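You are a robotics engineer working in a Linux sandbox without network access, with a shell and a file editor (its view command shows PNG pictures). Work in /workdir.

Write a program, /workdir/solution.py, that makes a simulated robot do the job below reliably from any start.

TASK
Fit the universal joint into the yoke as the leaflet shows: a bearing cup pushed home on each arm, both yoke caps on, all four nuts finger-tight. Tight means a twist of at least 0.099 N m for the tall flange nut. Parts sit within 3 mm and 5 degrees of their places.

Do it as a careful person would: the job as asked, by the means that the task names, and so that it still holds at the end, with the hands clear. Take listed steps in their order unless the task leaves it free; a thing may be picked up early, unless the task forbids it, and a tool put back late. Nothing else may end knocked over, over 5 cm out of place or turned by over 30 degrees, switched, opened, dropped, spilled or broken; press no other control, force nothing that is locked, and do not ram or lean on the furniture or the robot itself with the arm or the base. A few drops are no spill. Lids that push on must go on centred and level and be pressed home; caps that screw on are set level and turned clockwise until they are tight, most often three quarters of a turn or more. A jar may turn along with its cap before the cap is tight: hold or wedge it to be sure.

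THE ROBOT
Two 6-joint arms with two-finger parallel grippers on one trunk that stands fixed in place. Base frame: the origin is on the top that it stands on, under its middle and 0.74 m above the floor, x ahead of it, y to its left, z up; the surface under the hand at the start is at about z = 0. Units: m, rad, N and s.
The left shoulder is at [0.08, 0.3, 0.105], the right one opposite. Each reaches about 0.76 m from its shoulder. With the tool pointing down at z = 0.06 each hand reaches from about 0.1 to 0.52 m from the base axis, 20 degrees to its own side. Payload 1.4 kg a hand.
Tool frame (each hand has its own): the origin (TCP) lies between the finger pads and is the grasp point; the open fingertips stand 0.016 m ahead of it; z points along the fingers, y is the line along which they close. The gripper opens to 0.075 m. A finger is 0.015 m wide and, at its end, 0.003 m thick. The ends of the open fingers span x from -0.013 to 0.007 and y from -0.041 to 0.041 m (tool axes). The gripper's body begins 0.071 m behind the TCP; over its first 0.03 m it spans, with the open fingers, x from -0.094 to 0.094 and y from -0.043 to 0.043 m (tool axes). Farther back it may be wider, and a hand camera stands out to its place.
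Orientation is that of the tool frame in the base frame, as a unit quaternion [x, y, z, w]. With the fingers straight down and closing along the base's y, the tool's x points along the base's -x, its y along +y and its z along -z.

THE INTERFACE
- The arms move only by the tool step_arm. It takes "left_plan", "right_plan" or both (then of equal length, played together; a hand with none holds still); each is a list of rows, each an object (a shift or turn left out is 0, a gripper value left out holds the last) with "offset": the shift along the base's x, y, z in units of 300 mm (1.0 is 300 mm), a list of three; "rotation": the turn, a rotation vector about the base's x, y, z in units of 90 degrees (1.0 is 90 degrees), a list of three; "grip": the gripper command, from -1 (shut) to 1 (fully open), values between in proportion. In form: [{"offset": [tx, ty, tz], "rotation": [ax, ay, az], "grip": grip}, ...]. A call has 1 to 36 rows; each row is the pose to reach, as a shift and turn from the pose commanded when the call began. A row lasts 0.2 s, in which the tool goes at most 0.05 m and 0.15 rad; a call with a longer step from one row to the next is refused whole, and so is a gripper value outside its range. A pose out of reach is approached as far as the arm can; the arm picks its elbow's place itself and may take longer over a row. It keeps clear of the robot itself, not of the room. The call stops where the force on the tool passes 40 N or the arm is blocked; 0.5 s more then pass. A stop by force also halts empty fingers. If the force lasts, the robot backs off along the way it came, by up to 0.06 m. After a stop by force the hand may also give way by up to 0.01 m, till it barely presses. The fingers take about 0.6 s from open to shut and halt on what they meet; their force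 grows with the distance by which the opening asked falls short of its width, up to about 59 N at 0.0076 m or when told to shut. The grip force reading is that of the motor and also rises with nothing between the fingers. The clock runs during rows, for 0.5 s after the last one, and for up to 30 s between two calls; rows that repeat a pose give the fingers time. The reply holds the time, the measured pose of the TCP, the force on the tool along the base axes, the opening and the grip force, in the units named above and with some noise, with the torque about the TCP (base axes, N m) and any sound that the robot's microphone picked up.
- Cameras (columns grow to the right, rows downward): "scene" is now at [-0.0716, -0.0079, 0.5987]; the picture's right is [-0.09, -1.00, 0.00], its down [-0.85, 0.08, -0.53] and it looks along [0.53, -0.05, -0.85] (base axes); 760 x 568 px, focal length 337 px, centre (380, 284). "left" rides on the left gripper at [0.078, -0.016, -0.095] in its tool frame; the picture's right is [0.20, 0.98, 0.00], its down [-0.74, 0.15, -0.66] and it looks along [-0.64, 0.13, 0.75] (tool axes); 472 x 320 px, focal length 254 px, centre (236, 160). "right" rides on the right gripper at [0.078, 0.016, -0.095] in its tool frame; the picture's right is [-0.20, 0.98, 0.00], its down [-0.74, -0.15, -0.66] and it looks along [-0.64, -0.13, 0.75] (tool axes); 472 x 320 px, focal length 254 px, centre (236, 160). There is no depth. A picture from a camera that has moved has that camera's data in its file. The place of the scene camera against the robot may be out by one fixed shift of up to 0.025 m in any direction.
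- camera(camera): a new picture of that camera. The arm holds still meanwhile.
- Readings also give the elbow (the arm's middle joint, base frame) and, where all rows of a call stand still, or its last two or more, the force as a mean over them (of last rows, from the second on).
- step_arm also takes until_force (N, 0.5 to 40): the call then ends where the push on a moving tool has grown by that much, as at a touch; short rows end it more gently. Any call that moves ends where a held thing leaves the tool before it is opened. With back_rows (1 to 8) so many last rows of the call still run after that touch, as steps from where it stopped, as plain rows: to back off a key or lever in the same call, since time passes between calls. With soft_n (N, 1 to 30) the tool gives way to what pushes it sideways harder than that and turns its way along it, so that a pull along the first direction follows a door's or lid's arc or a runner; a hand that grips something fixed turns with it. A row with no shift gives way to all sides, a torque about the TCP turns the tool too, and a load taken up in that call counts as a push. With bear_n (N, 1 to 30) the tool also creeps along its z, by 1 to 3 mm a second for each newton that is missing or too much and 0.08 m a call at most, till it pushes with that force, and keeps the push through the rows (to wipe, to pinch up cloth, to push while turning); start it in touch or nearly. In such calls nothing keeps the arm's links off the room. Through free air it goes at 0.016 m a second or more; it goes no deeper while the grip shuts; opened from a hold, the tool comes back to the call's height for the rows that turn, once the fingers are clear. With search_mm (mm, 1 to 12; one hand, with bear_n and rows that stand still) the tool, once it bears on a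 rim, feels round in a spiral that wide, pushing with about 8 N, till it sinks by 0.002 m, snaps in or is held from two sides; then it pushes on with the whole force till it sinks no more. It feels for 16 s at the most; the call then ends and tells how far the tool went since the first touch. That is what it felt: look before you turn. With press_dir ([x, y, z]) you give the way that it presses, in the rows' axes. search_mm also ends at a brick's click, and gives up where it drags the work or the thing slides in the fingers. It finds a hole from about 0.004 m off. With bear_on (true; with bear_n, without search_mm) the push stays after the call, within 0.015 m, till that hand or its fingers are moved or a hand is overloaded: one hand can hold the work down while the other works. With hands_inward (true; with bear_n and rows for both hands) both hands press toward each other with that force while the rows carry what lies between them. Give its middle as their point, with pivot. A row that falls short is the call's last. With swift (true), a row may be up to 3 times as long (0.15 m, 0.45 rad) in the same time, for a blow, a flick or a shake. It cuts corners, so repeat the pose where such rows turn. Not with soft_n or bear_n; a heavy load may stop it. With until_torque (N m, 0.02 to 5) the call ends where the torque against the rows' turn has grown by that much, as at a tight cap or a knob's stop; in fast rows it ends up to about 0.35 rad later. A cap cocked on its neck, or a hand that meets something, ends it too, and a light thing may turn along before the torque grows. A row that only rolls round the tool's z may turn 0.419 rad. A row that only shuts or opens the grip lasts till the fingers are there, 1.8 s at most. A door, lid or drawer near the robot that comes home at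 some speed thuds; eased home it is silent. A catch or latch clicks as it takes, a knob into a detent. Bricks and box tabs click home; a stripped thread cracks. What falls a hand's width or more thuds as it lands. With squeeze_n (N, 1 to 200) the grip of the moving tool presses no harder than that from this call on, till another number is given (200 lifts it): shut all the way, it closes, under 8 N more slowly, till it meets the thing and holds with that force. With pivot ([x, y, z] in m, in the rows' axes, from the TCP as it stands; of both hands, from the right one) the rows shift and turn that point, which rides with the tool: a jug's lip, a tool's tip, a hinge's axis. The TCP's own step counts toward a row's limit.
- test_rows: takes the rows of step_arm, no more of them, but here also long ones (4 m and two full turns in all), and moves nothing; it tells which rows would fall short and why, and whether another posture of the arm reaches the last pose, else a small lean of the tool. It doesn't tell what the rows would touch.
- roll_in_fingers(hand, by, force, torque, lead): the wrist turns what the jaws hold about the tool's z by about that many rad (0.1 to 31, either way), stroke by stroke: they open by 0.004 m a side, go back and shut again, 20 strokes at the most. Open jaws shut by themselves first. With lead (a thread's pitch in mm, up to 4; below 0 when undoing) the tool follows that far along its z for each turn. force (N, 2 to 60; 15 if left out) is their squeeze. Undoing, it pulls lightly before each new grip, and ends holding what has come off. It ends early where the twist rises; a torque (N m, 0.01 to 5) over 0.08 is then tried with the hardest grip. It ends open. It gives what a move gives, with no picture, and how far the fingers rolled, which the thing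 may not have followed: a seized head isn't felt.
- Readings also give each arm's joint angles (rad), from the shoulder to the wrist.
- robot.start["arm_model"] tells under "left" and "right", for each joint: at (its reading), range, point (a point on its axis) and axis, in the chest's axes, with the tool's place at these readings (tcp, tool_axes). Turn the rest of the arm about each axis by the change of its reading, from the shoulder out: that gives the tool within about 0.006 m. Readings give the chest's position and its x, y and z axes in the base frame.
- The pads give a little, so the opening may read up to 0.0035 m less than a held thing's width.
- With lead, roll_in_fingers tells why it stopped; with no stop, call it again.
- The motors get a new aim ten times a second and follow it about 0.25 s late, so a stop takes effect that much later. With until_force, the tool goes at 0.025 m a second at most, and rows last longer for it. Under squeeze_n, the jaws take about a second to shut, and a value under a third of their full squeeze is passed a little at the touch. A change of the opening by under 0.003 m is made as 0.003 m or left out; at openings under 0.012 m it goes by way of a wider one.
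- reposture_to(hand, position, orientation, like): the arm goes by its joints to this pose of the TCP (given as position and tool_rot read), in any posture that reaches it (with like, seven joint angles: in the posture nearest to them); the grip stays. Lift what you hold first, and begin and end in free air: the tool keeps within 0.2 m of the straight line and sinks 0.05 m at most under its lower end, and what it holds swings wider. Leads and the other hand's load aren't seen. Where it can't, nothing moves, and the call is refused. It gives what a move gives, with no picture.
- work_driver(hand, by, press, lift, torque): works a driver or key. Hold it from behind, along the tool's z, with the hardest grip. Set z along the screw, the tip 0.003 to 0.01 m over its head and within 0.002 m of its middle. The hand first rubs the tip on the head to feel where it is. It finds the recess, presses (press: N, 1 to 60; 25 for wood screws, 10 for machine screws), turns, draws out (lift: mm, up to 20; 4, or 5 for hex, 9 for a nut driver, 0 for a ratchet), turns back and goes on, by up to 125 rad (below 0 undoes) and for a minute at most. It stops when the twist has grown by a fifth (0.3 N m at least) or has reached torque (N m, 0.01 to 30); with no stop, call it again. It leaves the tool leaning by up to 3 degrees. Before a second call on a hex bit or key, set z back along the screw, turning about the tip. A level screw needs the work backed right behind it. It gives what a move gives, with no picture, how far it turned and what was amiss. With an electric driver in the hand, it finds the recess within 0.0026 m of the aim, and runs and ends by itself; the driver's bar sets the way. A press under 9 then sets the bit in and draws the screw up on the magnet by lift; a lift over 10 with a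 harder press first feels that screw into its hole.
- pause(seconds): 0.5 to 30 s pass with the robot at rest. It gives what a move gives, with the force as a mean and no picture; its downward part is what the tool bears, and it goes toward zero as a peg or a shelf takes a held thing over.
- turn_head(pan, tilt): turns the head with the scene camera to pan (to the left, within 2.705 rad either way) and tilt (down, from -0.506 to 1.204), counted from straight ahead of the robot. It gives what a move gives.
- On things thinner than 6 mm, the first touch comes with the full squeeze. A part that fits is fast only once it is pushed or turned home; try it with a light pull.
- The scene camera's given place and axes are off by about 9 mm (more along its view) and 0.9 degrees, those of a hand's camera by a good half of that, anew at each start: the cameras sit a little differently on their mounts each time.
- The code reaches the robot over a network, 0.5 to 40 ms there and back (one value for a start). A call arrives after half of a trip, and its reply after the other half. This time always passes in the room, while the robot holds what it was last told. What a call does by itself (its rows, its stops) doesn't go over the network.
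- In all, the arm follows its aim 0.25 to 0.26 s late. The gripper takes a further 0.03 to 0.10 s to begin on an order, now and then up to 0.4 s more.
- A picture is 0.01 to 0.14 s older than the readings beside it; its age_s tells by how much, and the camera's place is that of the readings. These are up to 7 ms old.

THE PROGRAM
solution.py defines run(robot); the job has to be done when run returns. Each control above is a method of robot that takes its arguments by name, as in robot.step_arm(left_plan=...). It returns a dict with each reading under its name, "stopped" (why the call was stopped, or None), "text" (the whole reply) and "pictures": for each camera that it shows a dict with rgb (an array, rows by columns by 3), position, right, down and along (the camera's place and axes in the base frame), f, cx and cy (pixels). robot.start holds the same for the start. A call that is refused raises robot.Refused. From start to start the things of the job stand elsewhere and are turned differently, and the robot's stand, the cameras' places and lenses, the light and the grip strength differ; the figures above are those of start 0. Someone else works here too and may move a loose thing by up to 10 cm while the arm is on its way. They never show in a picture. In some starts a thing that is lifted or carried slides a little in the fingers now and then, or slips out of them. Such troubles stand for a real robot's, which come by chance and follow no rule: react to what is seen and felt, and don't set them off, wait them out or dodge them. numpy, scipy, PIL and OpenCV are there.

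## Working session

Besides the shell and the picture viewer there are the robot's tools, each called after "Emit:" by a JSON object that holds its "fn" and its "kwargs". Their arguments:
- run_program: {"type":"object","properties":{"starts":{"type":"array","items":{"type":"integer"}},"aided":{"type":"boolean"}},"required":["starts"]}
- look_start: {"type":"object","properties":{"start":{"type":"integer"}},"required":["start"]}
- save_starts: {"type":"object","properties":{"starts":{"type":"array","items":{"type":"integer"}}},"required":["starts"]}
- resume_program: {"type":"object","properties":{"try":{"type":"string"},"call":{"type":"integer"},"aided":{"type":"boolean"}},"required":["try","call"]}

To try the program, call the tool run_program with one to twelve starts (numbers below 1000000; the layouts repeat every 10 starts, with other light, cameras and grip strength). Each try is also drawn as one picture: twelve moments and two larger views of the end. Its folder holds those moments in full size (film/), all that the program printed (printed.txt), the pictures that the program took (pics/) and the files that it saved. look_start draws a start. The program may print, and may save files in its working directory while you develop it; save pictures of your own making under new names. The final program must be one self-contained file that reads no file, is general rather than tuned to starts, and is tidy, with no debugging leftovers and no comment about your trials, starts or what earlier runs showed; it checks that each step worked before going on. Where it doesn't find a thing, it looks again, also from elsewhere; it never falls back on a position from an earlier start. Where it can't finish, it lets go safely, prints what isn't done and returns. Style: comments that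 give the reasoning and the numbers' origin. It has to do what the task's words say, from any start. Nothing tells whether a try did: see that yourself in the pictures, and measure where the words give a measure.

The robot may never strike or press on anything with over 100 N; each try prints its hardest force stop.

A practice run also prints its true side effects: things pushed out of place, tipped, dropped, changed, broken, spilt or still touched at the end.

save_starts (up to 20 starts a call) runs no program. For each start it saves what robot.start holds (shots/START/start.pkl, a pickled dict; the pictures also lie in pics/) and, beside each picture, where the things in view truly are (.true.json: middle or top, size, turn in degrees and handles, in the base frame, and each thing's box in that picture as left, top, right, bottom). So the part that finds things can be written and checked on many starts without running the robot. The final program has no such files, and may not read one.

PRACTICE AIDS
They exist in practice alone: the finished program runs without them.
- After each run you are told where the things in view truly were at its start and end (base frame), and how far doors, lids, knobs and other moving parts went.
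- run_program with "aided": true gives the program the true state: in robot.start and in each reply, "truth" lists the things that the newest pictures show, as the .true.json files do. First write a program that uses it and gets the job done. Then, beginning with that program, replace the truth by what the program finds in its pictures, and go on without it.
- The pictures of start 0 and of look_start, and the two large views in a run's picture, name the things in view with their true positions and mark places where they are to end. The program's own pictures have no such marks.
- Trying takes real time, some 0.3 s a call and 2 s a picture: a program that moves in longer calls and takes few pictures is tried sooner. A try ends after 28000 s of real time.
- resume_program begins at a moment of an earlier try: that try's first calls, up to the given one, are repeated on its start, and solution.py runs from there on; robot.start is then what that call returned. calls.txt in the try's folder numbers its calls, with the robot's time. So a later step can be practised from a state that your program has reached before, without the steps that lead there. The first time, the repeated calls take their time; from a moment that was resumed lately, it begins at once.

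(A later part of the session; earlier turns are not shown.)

```bash
cd /workdir && wc -l src/*.py && ls runs | tail -8 && cat src/job.py
```

```text
   320 src/arm.py
   277 src/bench.py
   152 src/dbg.py
    28 src/draw.py
   190 src/geo.py
   507 src/job.py
   130 src/kinds.py
   184 src/parts.py
   335 src/plan.py
   196 src/scout.py
   239 src/vision.py
  2558 total
035_start16
036_start4
037_start13
038_start13
039_start20
039_start21
039_start23
039_start25


# ---------------------------------------------------------------- the job

NUT_HOME = 91.5 * MM        # the height of a nut's middle when it is down on the cap
NEARLY_HOME = NUT_HOME + 3 * MM     # pictures give that height to 1.5 mm; a crossed thread would jam 6 mm up
PITCH = 1.25 * MM           # of the M8 studs
TIGHT = 0.15                # N m at which a stroke stops: half as much again as the task asks
ROUND_NUT = 0.022           # an opening that leaves 4 mm beside its corners
OVER_NUT = pose(0.014 * EZ)     # from a grip on a nut to where the tips are 6 mm above it


def plan_of_work(yoke):
    """The leaflet's steps: the spider, the cups in the saddles, the free cups, the caps, the nuts crosswise."""
    centre, circling, sideways = yoke @ AXIS, [1.5 * EX, 1.5 * EY], [2.7 * EY, 0 * EZ]
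    yield Goal("the spider", SPIDERS, centre, EZ, lead=15, catch=2, shorts=[0], sway=circling)
    for k, arm in zip((0, 2, 1, 3), ("first saddle", "second saddle", "first free arm", "second free arm")):
        seat = centre @ spin(k * 90 * DEG * EZ) @ lying_at(32.3 * MM * EX, math.pi)
        catch, shorts = (8, [0, 3, 6]) if k % 2 else (11, [0, 3, 6, 9])
        yield Goal(f"the cup of the {arm}", CUPS, seat, -EX, lead=20, catch=catch, shorts=shorts, sway=sideways)
    for side, name in ((1, "first"), (-1, "second")):
        seat = centre @ lying_at(np.array([side * STUD_X, 0, CAP_HEIGHT / 2]) * MM, math.pi / 2)
        yield Goal(f"the {name} cap", CAPS, seat, EZ, lead=35, catch=12, shorts=[0, 3, 6], sway=circling)
    for a, b, name in ((1, 1, "first"), (-1, -1, "second"), (1, -1, "third"), (-1, 1, "fourth")):
        seat = yoke @ pose(np.array([a * STUD_X, b * STUD_Y, STUD_TOP + 2]) * MM)      # where its thread takes
        yield Goal(f"the {name} nut", NUTS, seat, EZ, lead=8, catch=2.5, shorts=[0], sway=circling)


def in_pads(planned, place, share=1.0):
    """Between the pads a part can only slide and turn in their plane."""
    return nudged(planned, share * gap(planned, place) * [1, 0, 1, 0, 1, 0])


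def apart(A, B, lever):
    """How far two poses differ, with a turn counted at the end of a lever."""
    return size(gap(A, B) * [1, 1, 1, lever, lever, lever])


class Fitter(Scout):
    """Brings the parts to their places."""

    def __init__(self, robot):
        super().__init__(robot)
        self.goals, self.steps, self.goal, self.planner = [], [], None, None
        self.hint = None        # near where the next part is to be looked for
        self.taken = None       # the held part's pose in the hand when it was gripped, or when it last slid
        self.misfits = 0        # how often it would not go in

    # ---- measuring

    @property
    def seat(self):
        """A cup's place follows the spider, which has a millimetre of play; in a saddle it follows half way."""
        goal, spider = self.goal, self.goals[0]
        if goal.kind is not CUPS:
            return goal.seat
        on_arm = spider.thing.place @ inverse(spider.seat) @ goal.seat
        in_saddle = abs(goal.seat[:3, 0] @ self.bench.yoke[:3, 0]) > 0.5
        place = goal.seat[:3, 3] + (on_arm - goal.seat)[:3, 3] * [1, 1, 0] * (0.5 if in_saddle else 1.0) + 0.3 * MM * EZ
        return pose(place, goal.seat[:3, :3] if in_saddle else lying_at(place, heading(on_arm[:3, 0]))[:3, :3])

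    @property
    def way_out(self):
        return self.seat[:3, :3] @ self.goal.way_out

    def standing_out(self, place):
        return float((place - self.seat)[:3, 3] @ self.way_out)

    def follow_spider(self, picture):
        spider = self.goals[0]
        if self.goal.kind is CUPS and picture.tied:
            match = picture.fit(single(SPIDER), spider.thing.place, spider.seat, belief([1, 1, 0.3], [0.5, 0.5, 3]),
                                self.bench.assembly(spider.thing) + self.carried(picture))
            if match.share > 0.45 and match.count > 50:
                spider.thing.place = match.place

    def measure(self, picture, distances):
        """The pose of a part that is on its way in, about so far from its seat; None if it isn't there."""
        goal, seat, along = self.goal, self.seat, np.abs(self.goal.way_out)
        pieces, others = single(goal.kind.shape), self.bench.assembly(goal.thing)
        firmness = belief(0.7 + 3 * along, 2 + 10 * along * (goal.kind is NUTS), seat[:3, :3])
        turns = (-20, 0, 20) if goal.kind is NUTS else (0,)
        starts = [seat @ pose(goal.way_out * distance) @ spin(angle * DEG * EZ) for distance in distances for angle in turns]
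        matches = [picture.fit(pieces, start, start, firmness, others, reaches=(3, 2, 2))
                   for _, start in picture.search(pieces, starts, 2, others)[:3]]
        match = max(matches, key=lambda one: one.share, default=None)
        if match is None or match.count < 30:
            return None
        score = picture.slide(picture.template(pieces, match.place, others), 0)[0]
        merit = match.share - picture.shows_through(goal.kind.shape, match.place, others) + 2 * score
        return match.place if merit > 0.45 else None

    def check(self):
        """Look where the part truly is; gives how far it stands out. One that is not there is to be found anew."""
        goal, point, self.visits = self.goal, self.seat[:3, 3], []
        lowest = NUT_HOME - point[2] if goal.kind is NUTS else 0
        for _ in range(4):
            picture = self.visit(point + 0.012 * EZ, goal.thing, self.way_out)
            if picture is None or not picture.tied:
                continue
            self.follow_spider(picture)
            place = self.measure(picture, np.arange(lowest, goal.lead, 1.5 * MM))
            if place is not None:
                goal.thing.place = place
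                return self.standing_out(place)
        self.bench.fitted.remove(goal.thing)
        goal.thing, goal.pushes = None, 0
        self.lose_track(point)
        raise Trouble(f"{goal.name} is not in its place")

    def lose_track(self, point):
        self.hint = point * [1, 1, 0]
        self.bench.loose = [thing for thing in self.bench.loose if size((thing.place[:3, 3] - point)[:2]) > 0.02]
        self.blanks = [blank for blank in self.blanks if size((blank - point)[:2]) > 0.14]
        self.bench.forget(point, 0.14)      # someone may have moved it by 0.1 m

    def confirm(self, picture, thing):
        """From over a part it shows best which way round it lies."""
        seen = self.bench.identify(picture, thing.place[:3, 3])
        if seen is None or size((seen.place - thing.place)[:2, 3]) > 0.015:
            return
        if seen.kind is not thing.kind or min(apart(thing.place, seen.place @ S, 0.03) for S in seen.kind.symmetries) > 0.025:
            self.bench.loose.remove(thing)
            self.bench.enter(seen)
            raise Trouble(f"the {thing.kind.name} does not lie as it seemed to")

    def relocate(self, picture, thing, place, radius):
        """A loose part's pose as this picture has it, if it lies within so many metres of where it seemed to."""
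        merit, match = self.bench.locate(picture, thing.kind, place, radius, spread=0.7 * radius / MM, tries=3)
        if merit < 0.7:
            self.lose_track(thing.place[:3, 3])
            self.bench.chart(picture)
            raise Trouble(f"the {thing.kind.name} is no longer where it was")
        thing.place = settled(match.place, thing.place)
        return match.place

    def watch(self):
        """A picture with a part in the hand: is it still there, and has it slid?

        Pictures tell little along the line of sight, so the pose at the grip keeps a pull on the estimate.
        """
        hand, held = self.busy, self.held
        picture = self.look(hand)
        if hand.width < 0.006:
            self.note_loss(picture.tool @ held.place)
            raise Trouble(f"the {held.kind.name} has slipped out of the fingers")
        pieces, others, axes = single(held.kind.shape), self.bench.assembly(), picture.tool[:3, :3]
        expected, firmness = picture.tool @ in_pads(self.taken, held.place, 0.6), belief([1.5, 0.3, 1.5], [0.7, 1.5, 0.7], axes)
        match = picture.fit(pieces, picture.tool @ held.place, expected, firmness, others)
        if match.share < 0.7:
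            starts = [nudged(expected, np.r_[axes[:, 2] * z, axes[:, 1] * angle * DEG])
                      for z in (-0.004, 0, 0.004, 0.008) for angle in range(-60, 61, 10)]
            for _, start in picture.search(pieces, starts, 10, others, level=False)[:4]:
                start = picture.tool @ in_pads(self.taken, inverse(picture.tool) @ start)
                other = picture.fit(pieces, start, start, firmness, others)
                match = other if other.share > match.share + 0.08 else match
        if match.share > 0.3:
            held.place = inverse(picture.tool) @ match.place
        if apart(self.taken, held.place, 0.025) > 0.004:
            self.taken = in_pads(self.taken, held.place)
        self.follow_spider(picture)
        return picture

    def note_loss(self, place):
        """A part that is lost close to its seat may have stayed in it."""
        kind, self.held = self.held.kind, None
        offset = (place - self.seat)[:3, 3]
        if size(np.cross(offset, self.way_out)) < 0.006 and size(offset) < self.goal.lead + 0.012:
            self.goal.thing = Thing(kind, self.seat)
            self.bench.fitted.append(self.goal.thing)
        else:
            self.lose_track(place[:3, 3])

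    # ---- taking

    def withdraw(self, hand, distance=0.025):
        """Out along the fingers as far as the arm lets it, and a little up."""
        place = hand.chain.tool(hand.aimed())
        for share in (1, 0.5):
            away = pose(0.003 * EZ) @ place @ pose(-share * distance * EZ)
            if hand.margin(hand.chain.solve(away)) > 0:
                hand.glide(away, pressing=True, rest=1)
                return

    def pick(self):
        thing = self.find(self.goal.kind, self.hint)
        choice = self.planner.pick(thing)
        if choice.cost > 2 * STOP_COST + 2:
            choice = self.planner.shove(thing, choice)
        hand, planned = choice.hand, thing.place
        if not np.isfinite(choice.cost):
            self.lose_track(thing.place[:3, 3])
            raise Trouble(f"there is no way to take the {thing.kind.name}")
        if not hand.calibrated:
            self.planner = None
            return self.calibrate(hand)
        if choice.grasp is None:
            return self.shove(thing, choice)
        self.go(hand, HOVER @ thing.place @ choice.grasp, min(choice.width + SPARE, OPENING))
        picture = self.look(hand)
        self.confirm(picture, thing)
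        place = self.relocate(picture, thing, planned, 0.02)
        if apart(planned, thing.place, 0.03) > 0.008:
            return self.bench.clear_round(thing)        # the grasp is to be chosen anew
        for height in (0.012, 0, 0, 0, 0, 0):
            if hand.glide(pose(height * EZ) @ place @ choice.grasp, pace=0.01):
                self.withdraw(hand)
                raise Trouble("the fingers met something")
            place = self.relocate(self.look(hand), thing, place, 0.004)
            miss = (inverse(hand.place) @ place @ choice.grasp)[:3, 3]
            if size(miss * [1, 0.4, 1]) < 0.9 * MM:     # along y the pads centre the part
                break
        self.grip(hand, thing, choice.width)
        self.taken, self.misfits = in_pads(inverse(choice.grasp), inverse(hand.place) @ place), 0
        self.held = Thing(thing.kind, self.taken)
        self.bench.loose.remove(thing)
        hand.glide(HOVER @ hand.place, pace=0.008)

    def shove(self, thing, choice):
        """Push a part into the open, slowly so that it does not roll on; there it is looked for anew."""
        hand = choice.hand
        self.go(hand, HOVER @ choice.place, 0.0)
        self.look(hand)
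        self.bench.loose.remove(thing)
        if not hand.glide(choice.place, pace=0.008):
            hand.glide(pose(choice.short) @ choice.place, pace=0.004, pressing=True)
            hand.glide(pose(0.9 * choice.short) @ choice.place, pressing=True, rest=0)
        hand.glide(HOVER @ hand.place, pressing=True)
        self.lose_track(thing.place[:3, 3] + choice.short)

    def grip(self, hand, thing, width):
        """At 30 N the pads give by 0.3 to 1 mm. A wider reading means that they hold more, such as a cup's cradle."""
        hand.open_to(0, squeeze_n=30)
        if not -3.5 * MM < hand.width - width < (0 if thing.kind is CUPS else 2.2 * MM):
            hand.open_to(min(width + SPARE, OPENING))
            self.withdraw(hand)
            self.lose_track(thing.place[:3, 3])
            raise Trouble(f"the fingers did not close on the {thing.kind.name} as they should")
        if thing.kind is not NUTS:
            hand.open_to(0, squeeze_n=50)

    # ---- putting

    def let_go(self, spare):
        """The wrist is soft and would spring up, so first the part's weight is handed over to what it rests on."""
        hand = self.busy
        hand.press(hand.place, -self.held.kind.weight * EZ)
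        thing, self.held = Thing(self.held.kind, hand.place @ self.held.place), None
        hand.open_to(min(hand.width + spare + MM, OPENING))
        self.withdraw(hand)
        return thing

    def put(self, aside=False):
        """A part that twice would not go in is put down, to be looked at and taken anew."""
        self.watch()
        choice = self.planner.put(self.busy, inverse(self.held.place), self.busy.width + MM, aside or self.misfits > 1)
        if not np.isfinite(choice.cost):
            raise Trouble(f"there is no way to put the {self.held.kind.name} anywhere")
        (self.put_down if choice.short is None else self.insert)(choice)

    def has_slid(self, planned):
        return apart(planned, self.held.place, 0.025) > 0.003

    def put_down(self, choice):
        hand, planned = self.busy, self.held.place
        self.go(hand, HOVER @ choice.place @ inverse(planned))
        self.watch()
        if self.has_slid(planned):
            return
        lowest = carry(choice.place, self.held.kind.shape.corners)[:, 2].min()
        for height in (0.006, -1.5 * MM):       # a little into the bench, so that it is sure to be down
            hand.glide(pose((height - lowest) * EZ) @ choice.place @ inverse(self.held.place), pace=0.008)
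        thing = self.let_go(SPARE)
        thing.place = thing.kind.at_rest(thing.place)
        self.bench.enter(thing)
        self.hint = thing.place[:3, 3]

    def holding(self, choice, distance, aside):
        """The tool's pose with the part so far out of its seat, and a little aside."""
        return pose(self.way_out * distance + aside) @ self.seat @ choice.place @ inverse(self.held.place)

    def insert(self, choice):
        """Line the part up just outside its place and work it in. 

        If it stays on a rim, it most likely sits nearer to the camera than it seems to, or farther from it.
        """
        goal, hand, planned = self.goal, self.busy, self.held.place
        self.go(hand, self.holding(choice, goal.lead + 0.008, 0))
        sight = np.cross(self.way_out, np.cross(hand.place[:3, :3] @ SIGHT, self.way_out))
        for aside in (np.outer([0, -1.6, 1.6, -3.2, 3.2], sight) + 0.7 * EZ) * MM:
            if not self.line_up(choice, aside, planned):
                return
            if self.work_in(choice, aside) < goal.catch:
                goal.thing = self.let_go(SLACK)
                goal.thing.place = goal.thing.place @ inverse(choice.place)
                return self.bench.fitted.append(goal.thing)
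            hand.glide(self.holding(choice, goal.lead + 0.007, aside), pace=0.008, pressing=True)
        self.misfits += 1
        raise Trouble(f"{goal.name} does not go in")

    def line_up(self, choice, aside, planned):
        """By sight, and along the way in, so that the joints' friction acts as it will later. False if the part slid."""
        tied = self.watch().tied
        for distance in (0.004, 0.002, 0, 0, 0):
            if self.has_slid(planned):
                return False
            self.busy.glide(self.holding(choice, self.goal.lead + distance, aside), pace=0.008)
            picture = self.watch()
            tied |= picture.tied
            miss = gap(picture.tool @ self.held.place, self.holding(choice, self.goal.lead, aside) @ self.held.place)
            if distance == 0 and size(np.cross(miss[:3], self.way_out)) < 0.7 * MM and size(np.cross(miss[3:], self.way_out)) < 1.5 * DEG:
                break
        if not tied:
            self.misfits += 1
            raise Trouble("the yoke does not show from here")
        return True

    def work_in(self, choice, aside):
        """Sway the part in, step by step; gives how far it then stands out.

        The wrist yields 2 to 5 mm to a newton, so where the part lags, some force is added.
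        """
        goal, out, force, stride = self.goal, self.goal.lead, 0, 6.5 * MM
        for step in range(10):
            target = max(out - stride, choice.short - 2 * MM)
            sway = goal.sway @ self.seat[:3, :3].T * (1 + force / 8)
            ending = self.busy.press(self.holding(choice, target, aside), -force * self.way_out, sway, pressing=step > 0)
            before, out = out, self.standing_out(self.watch().tool @ self.held.place)
            stuck = before - out < MM if force else out - target > 2.5 * MM
            if ending or out < choice.short + 1.2 * MM or (stuck and (out < goal.catch or force == 4)):
                break
            force += 2 * stuck
            stride = MM if stuck else before - out if force else max(6.5 * MM, goal.lead - out)
        return out

    # ---- bringing home

    def push(self, force):
        """Push the part in with the tips of the shut fingers."""
        goal, out = self.goal, self.way_out
        face = self.seat @ pose(goal.way_out * (goal.kind.shape.corners @ goal.way_out).max(),
                                turn(np.cross(goal.way_out, EX) * math.pi / 2))
        back = pose(out * (max(self.standing_out(goal.thing.place), 0) + 0.005))
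        ends = face @ PUSHES
        best = cheapest(Choice(cost + 0.5 * (hand is not self.busy) + 2 * (not hand.calibrated), hand, place=end)
                        for hand in self.hands
                        for cost, end in zip(self.room.risk(hand, np.array([ends, back @ ends]), 0.0, goal.thing).max(0), ends))
        hand = best.hand
        if not np.isfinite(best.cost):
            raise Trouble(f"the fingers can't get behind {goal.name}")
        if not hand.calibrated:
            return self.calibrate(hand)
        self.go(hand, pose(out * 0.004) @ back @ best.place, 0.0)
        self.look(hand)
        hand.glide(back @ best.place)
        if not hand.glide(best.place, pace=0.003, rest=0, pressing=True):
            hand.press(best.place, -out * force)
        hand.glide(back @ best.place, pace=0.005, rest=0, pressing=True)
        goal.pushes += 1
        goal.thing.place = self.seat

    def stroke(self, hand):
        """The cost, the start and the length (rad) of the longest clear clockwise stroke from a grip on two flats.

        The tips stand 1.7 mm below the nut's middle. Far out, the wrist's range calls for a little lean.
        """
        nut, angles, choices = self.goal.thing, np.arange(-12, 36) * 15 * DEG, []
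        for pitch, cost in ((0, 0.0), (7 * DEG, 0.5)):
            grasp = pose(-1.7 * MM * EZ, hanging(0, pitch)) @ pose(-FINGER_SKIN[0] * EZ)
            tools = np.array([nut.place @ spin(-angle * EZ) @ grasp for angle in angles])
            risks = self.room.risk(hand, np.array([tools, OVER_NUT @ tools]), ROUND_NUT, nut).max(0)
            choices += [Choice(cost + 0.3 * risks[first:last + 1].max() + 6 / (last - first), hand, place=tools[first],
                               short=angles[last] - angles[first])
                        for first in range(0, 24, 4) for last in range(first + 3, first + 16)]
        return cheapest(choices)

    def note_nut(self, place):
        """On its stud a nut has only a height and a yaw."""
        self.goal.thing.place = lying_at([*self.goal.seat[:2, 3], place[2, 3]], heading(place[:3, 0]))

    def poise(self, hand):
        """Turn the open fingers back above the nut, and look how it stands. Gives the next stroke."""
        nut, stroke = self.goal.thing, self.stroke(hand)
        if np.isfinite(stroke.cost):
            hand.roll(OVER_NUT @ stroke.place)
            match = self.look(hand).fit(single(NUT), nut.place, nut.place, belief([0.7, 0.7, 1.5], [1, 1, 10]), self.bench.assembly(nut))
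            if match.share > 0.4:
                self.note_nut(match.place)
            stroke = self.stroke(hand)
        if not np.isfinite(stroke.cost):
            raise Trouble(f"there is no room to turn {self.goal.name}")
        return stroke

    def turn_nut(self, hand, stroke):
        """One stroke, from above the nut to above it. Gives how far it went, and whether the torque stopped it."""
        nut, turned, ending = self.goal.thing, 0.0, None
        hand.glide(OVER_NUT @ stroke.place, stroke.place, pace=0.007)
        if size((hand.place - stroke.place)[:3, 3]) < 3.5 * MM:     # else a finger stands on the nut
            hand.open_to(0, squeeze_n=30)
        if 11.5 * MM < hand.width < 15.5 * MM:                      # 13 mm over the flats, 15 over the corners
            sinking, before = 0.8 * MM + stroke.short / (2 * math.pi) * PITCH, hand.joints[5]
            shares = [*np.linspace(0, 1, 1 + round(stroke.short / (15 * DEG)))[1:], 1]
            path = [hand.chain.solve(nudged(nut.place, -share * np.r_[sinking * EZ, stroke.short * EZ]) @ inverse(nut.place) @ stroke.place)
                    for share in shares]
            ending = hand.run(path, pressing=True, until_torque=TIGHT, swift=bool(nut.place[2, 3] > NEARLY_HOME))
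            turned = abs(hand.joints[5] - before)
            self.note_nut(nudged(nut.place, -turned * np.r_[PITCH / (2 * math.pi) * EZ, EZ]))
        hand.open_to(ROUND_NUT)
        hand.run([hand.chain.solve(OVER_NUT @ hand.chain.tool(hand.aimed()))] * 2, pressing=True)
        return turned, "torque" in (ending or "")

    def screw(self):
        """Turn the nut down stroke by stroke. It is tight when it is down and twice refuses the torque."""
        goal, nut = self.goal, self.goal.thing
        self.note_nut(nut.place)
        stroke = min(map(self.stroke, self.hands), key=lambda stroke: stroke.cost + (not stroke.hand.calibrated))
        hand, due, refusals, misses = stroke.hand, nut.place[2, 3], 0, 0
        if not np.isfinite(stroke.cost):
            raise Trouble(f"no hand can turn {goal.name}")
        if not hand.calibrated:
            return self.calibrate(hand)
        self.go(hand, OVER_NUT @ stroke.place, ROUND_NUT)
        stroke = self.poise(hand)
        while refusals < 2:
            if nut.place[2, 3] - due > 3 * MM or misses > 3:
                raise Trouble(f"{goal.name} does not follow the fingers")
            turned, refused = self.turn_nut(hand, stroke)
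            refusals = refusals + 1 if refused and turned < 12 * DEG else int(refused)
            due, misses = due - turned / (2 * math.pi) * PITCH, misses + (turned < 30 * DEG and not refused)
            stroke = self.poise(hand)
        if nut.place[2, 3] > NEARLY_HOME:
            raise Trouble(f"{goal.name} jams before it is down")
        self.settle(lying_at([*goal.seat[:2, 3], NUT_HOME], heading(nut.place[:3, 0])))

    def settle(self, place):
        self.goal.thing.place, self.goal.done = place, True
        self.bench.firm.append(self.goal.thing)

    def finish(self):
        goal, out = self.goal, self.check()
        if goal.kind is NUTS:
            self.screw()
        elif out < 1.5 * MM and goal.kind is CAPS:
            self.settle(goal.seat)
        elif out < 1.5 * MM and (goal.pushes or goal.kind is SPIDERS):
            goal.done = True
        elif goal.pushes < 5:
            self.push(8 + 4 * goal.pushes)
        else:
            raise DeadEnd(f"{goal.name} does not go home")

    # ---- the whole

    def achieve(self, goal):
        """Each step goes by what is in the hand and in the yoke, so after a trouble the work goes on from there."""
        self.goal, self.planner, self.hint = goal, None, self.bench.yoke[:3, 3]
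        self.room.failures, self.room.stoppages = [], []
        goal.done, troubles = False, 0
        for _ in range(70):
            try:
                if goal.thing:
                    self.finish()
                else:
                    self.planner = self.planner or Planner(self.room, goal, self.seat)
                    (self.put if self.held else self.pick)()
                if goal.done:
                    return
            except Trouble as trouble:
                print(f"Working on {goal.name}: {trouble}.")
                troubles, self.planner = troubles + 1, None
                if troubles > 15:
                    break
                if self.errand:
                    self.room.failures.append(self.errand)
        raise DeadEnd(f"{goal.name} takes too many steps")

    def work(self):
        """Work on one cup may shift another, so they are looked at again before the caps hide them, and at the end."""
        if self.bench is None:
            self.survey()
            self.goals = list(plan_of_work(self.bench.yoke))
            self.steps = self.goals[:5] + self.goals[1:4] + self.goals[5:] + self.goals[3:5]
        while self.steps:
            self.achieve(self.steps[0])
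            self.steps.pop(0)

    def leave(self):
        """Put down what is in the hand, and get the hands clear."""
        for _ in range(6):
            try:
                if not self.held:
                    return self.park()
                self.planner = Planner(self.room, self.goal, self.seat)
                self.put(aside=True)
            except Trouble as trouble:
                print(f"Clearing up: {trouble}.")


def run(robot):
    fitter = Fitter(robot)
    try:
        fitter.work()
    except (Trouble, DeadEnd) as trouble:
        print(f"Stopped: {trouble}.")
    fitter.leave()
    missing = [goal.name for goal in fitter.goals if not goal.done] if fitter.goals else ["all of it"]
    print("Not done: " + ", ".join(missing) + "." if missing else "The joint is fitted and the nuts are tight.")
```

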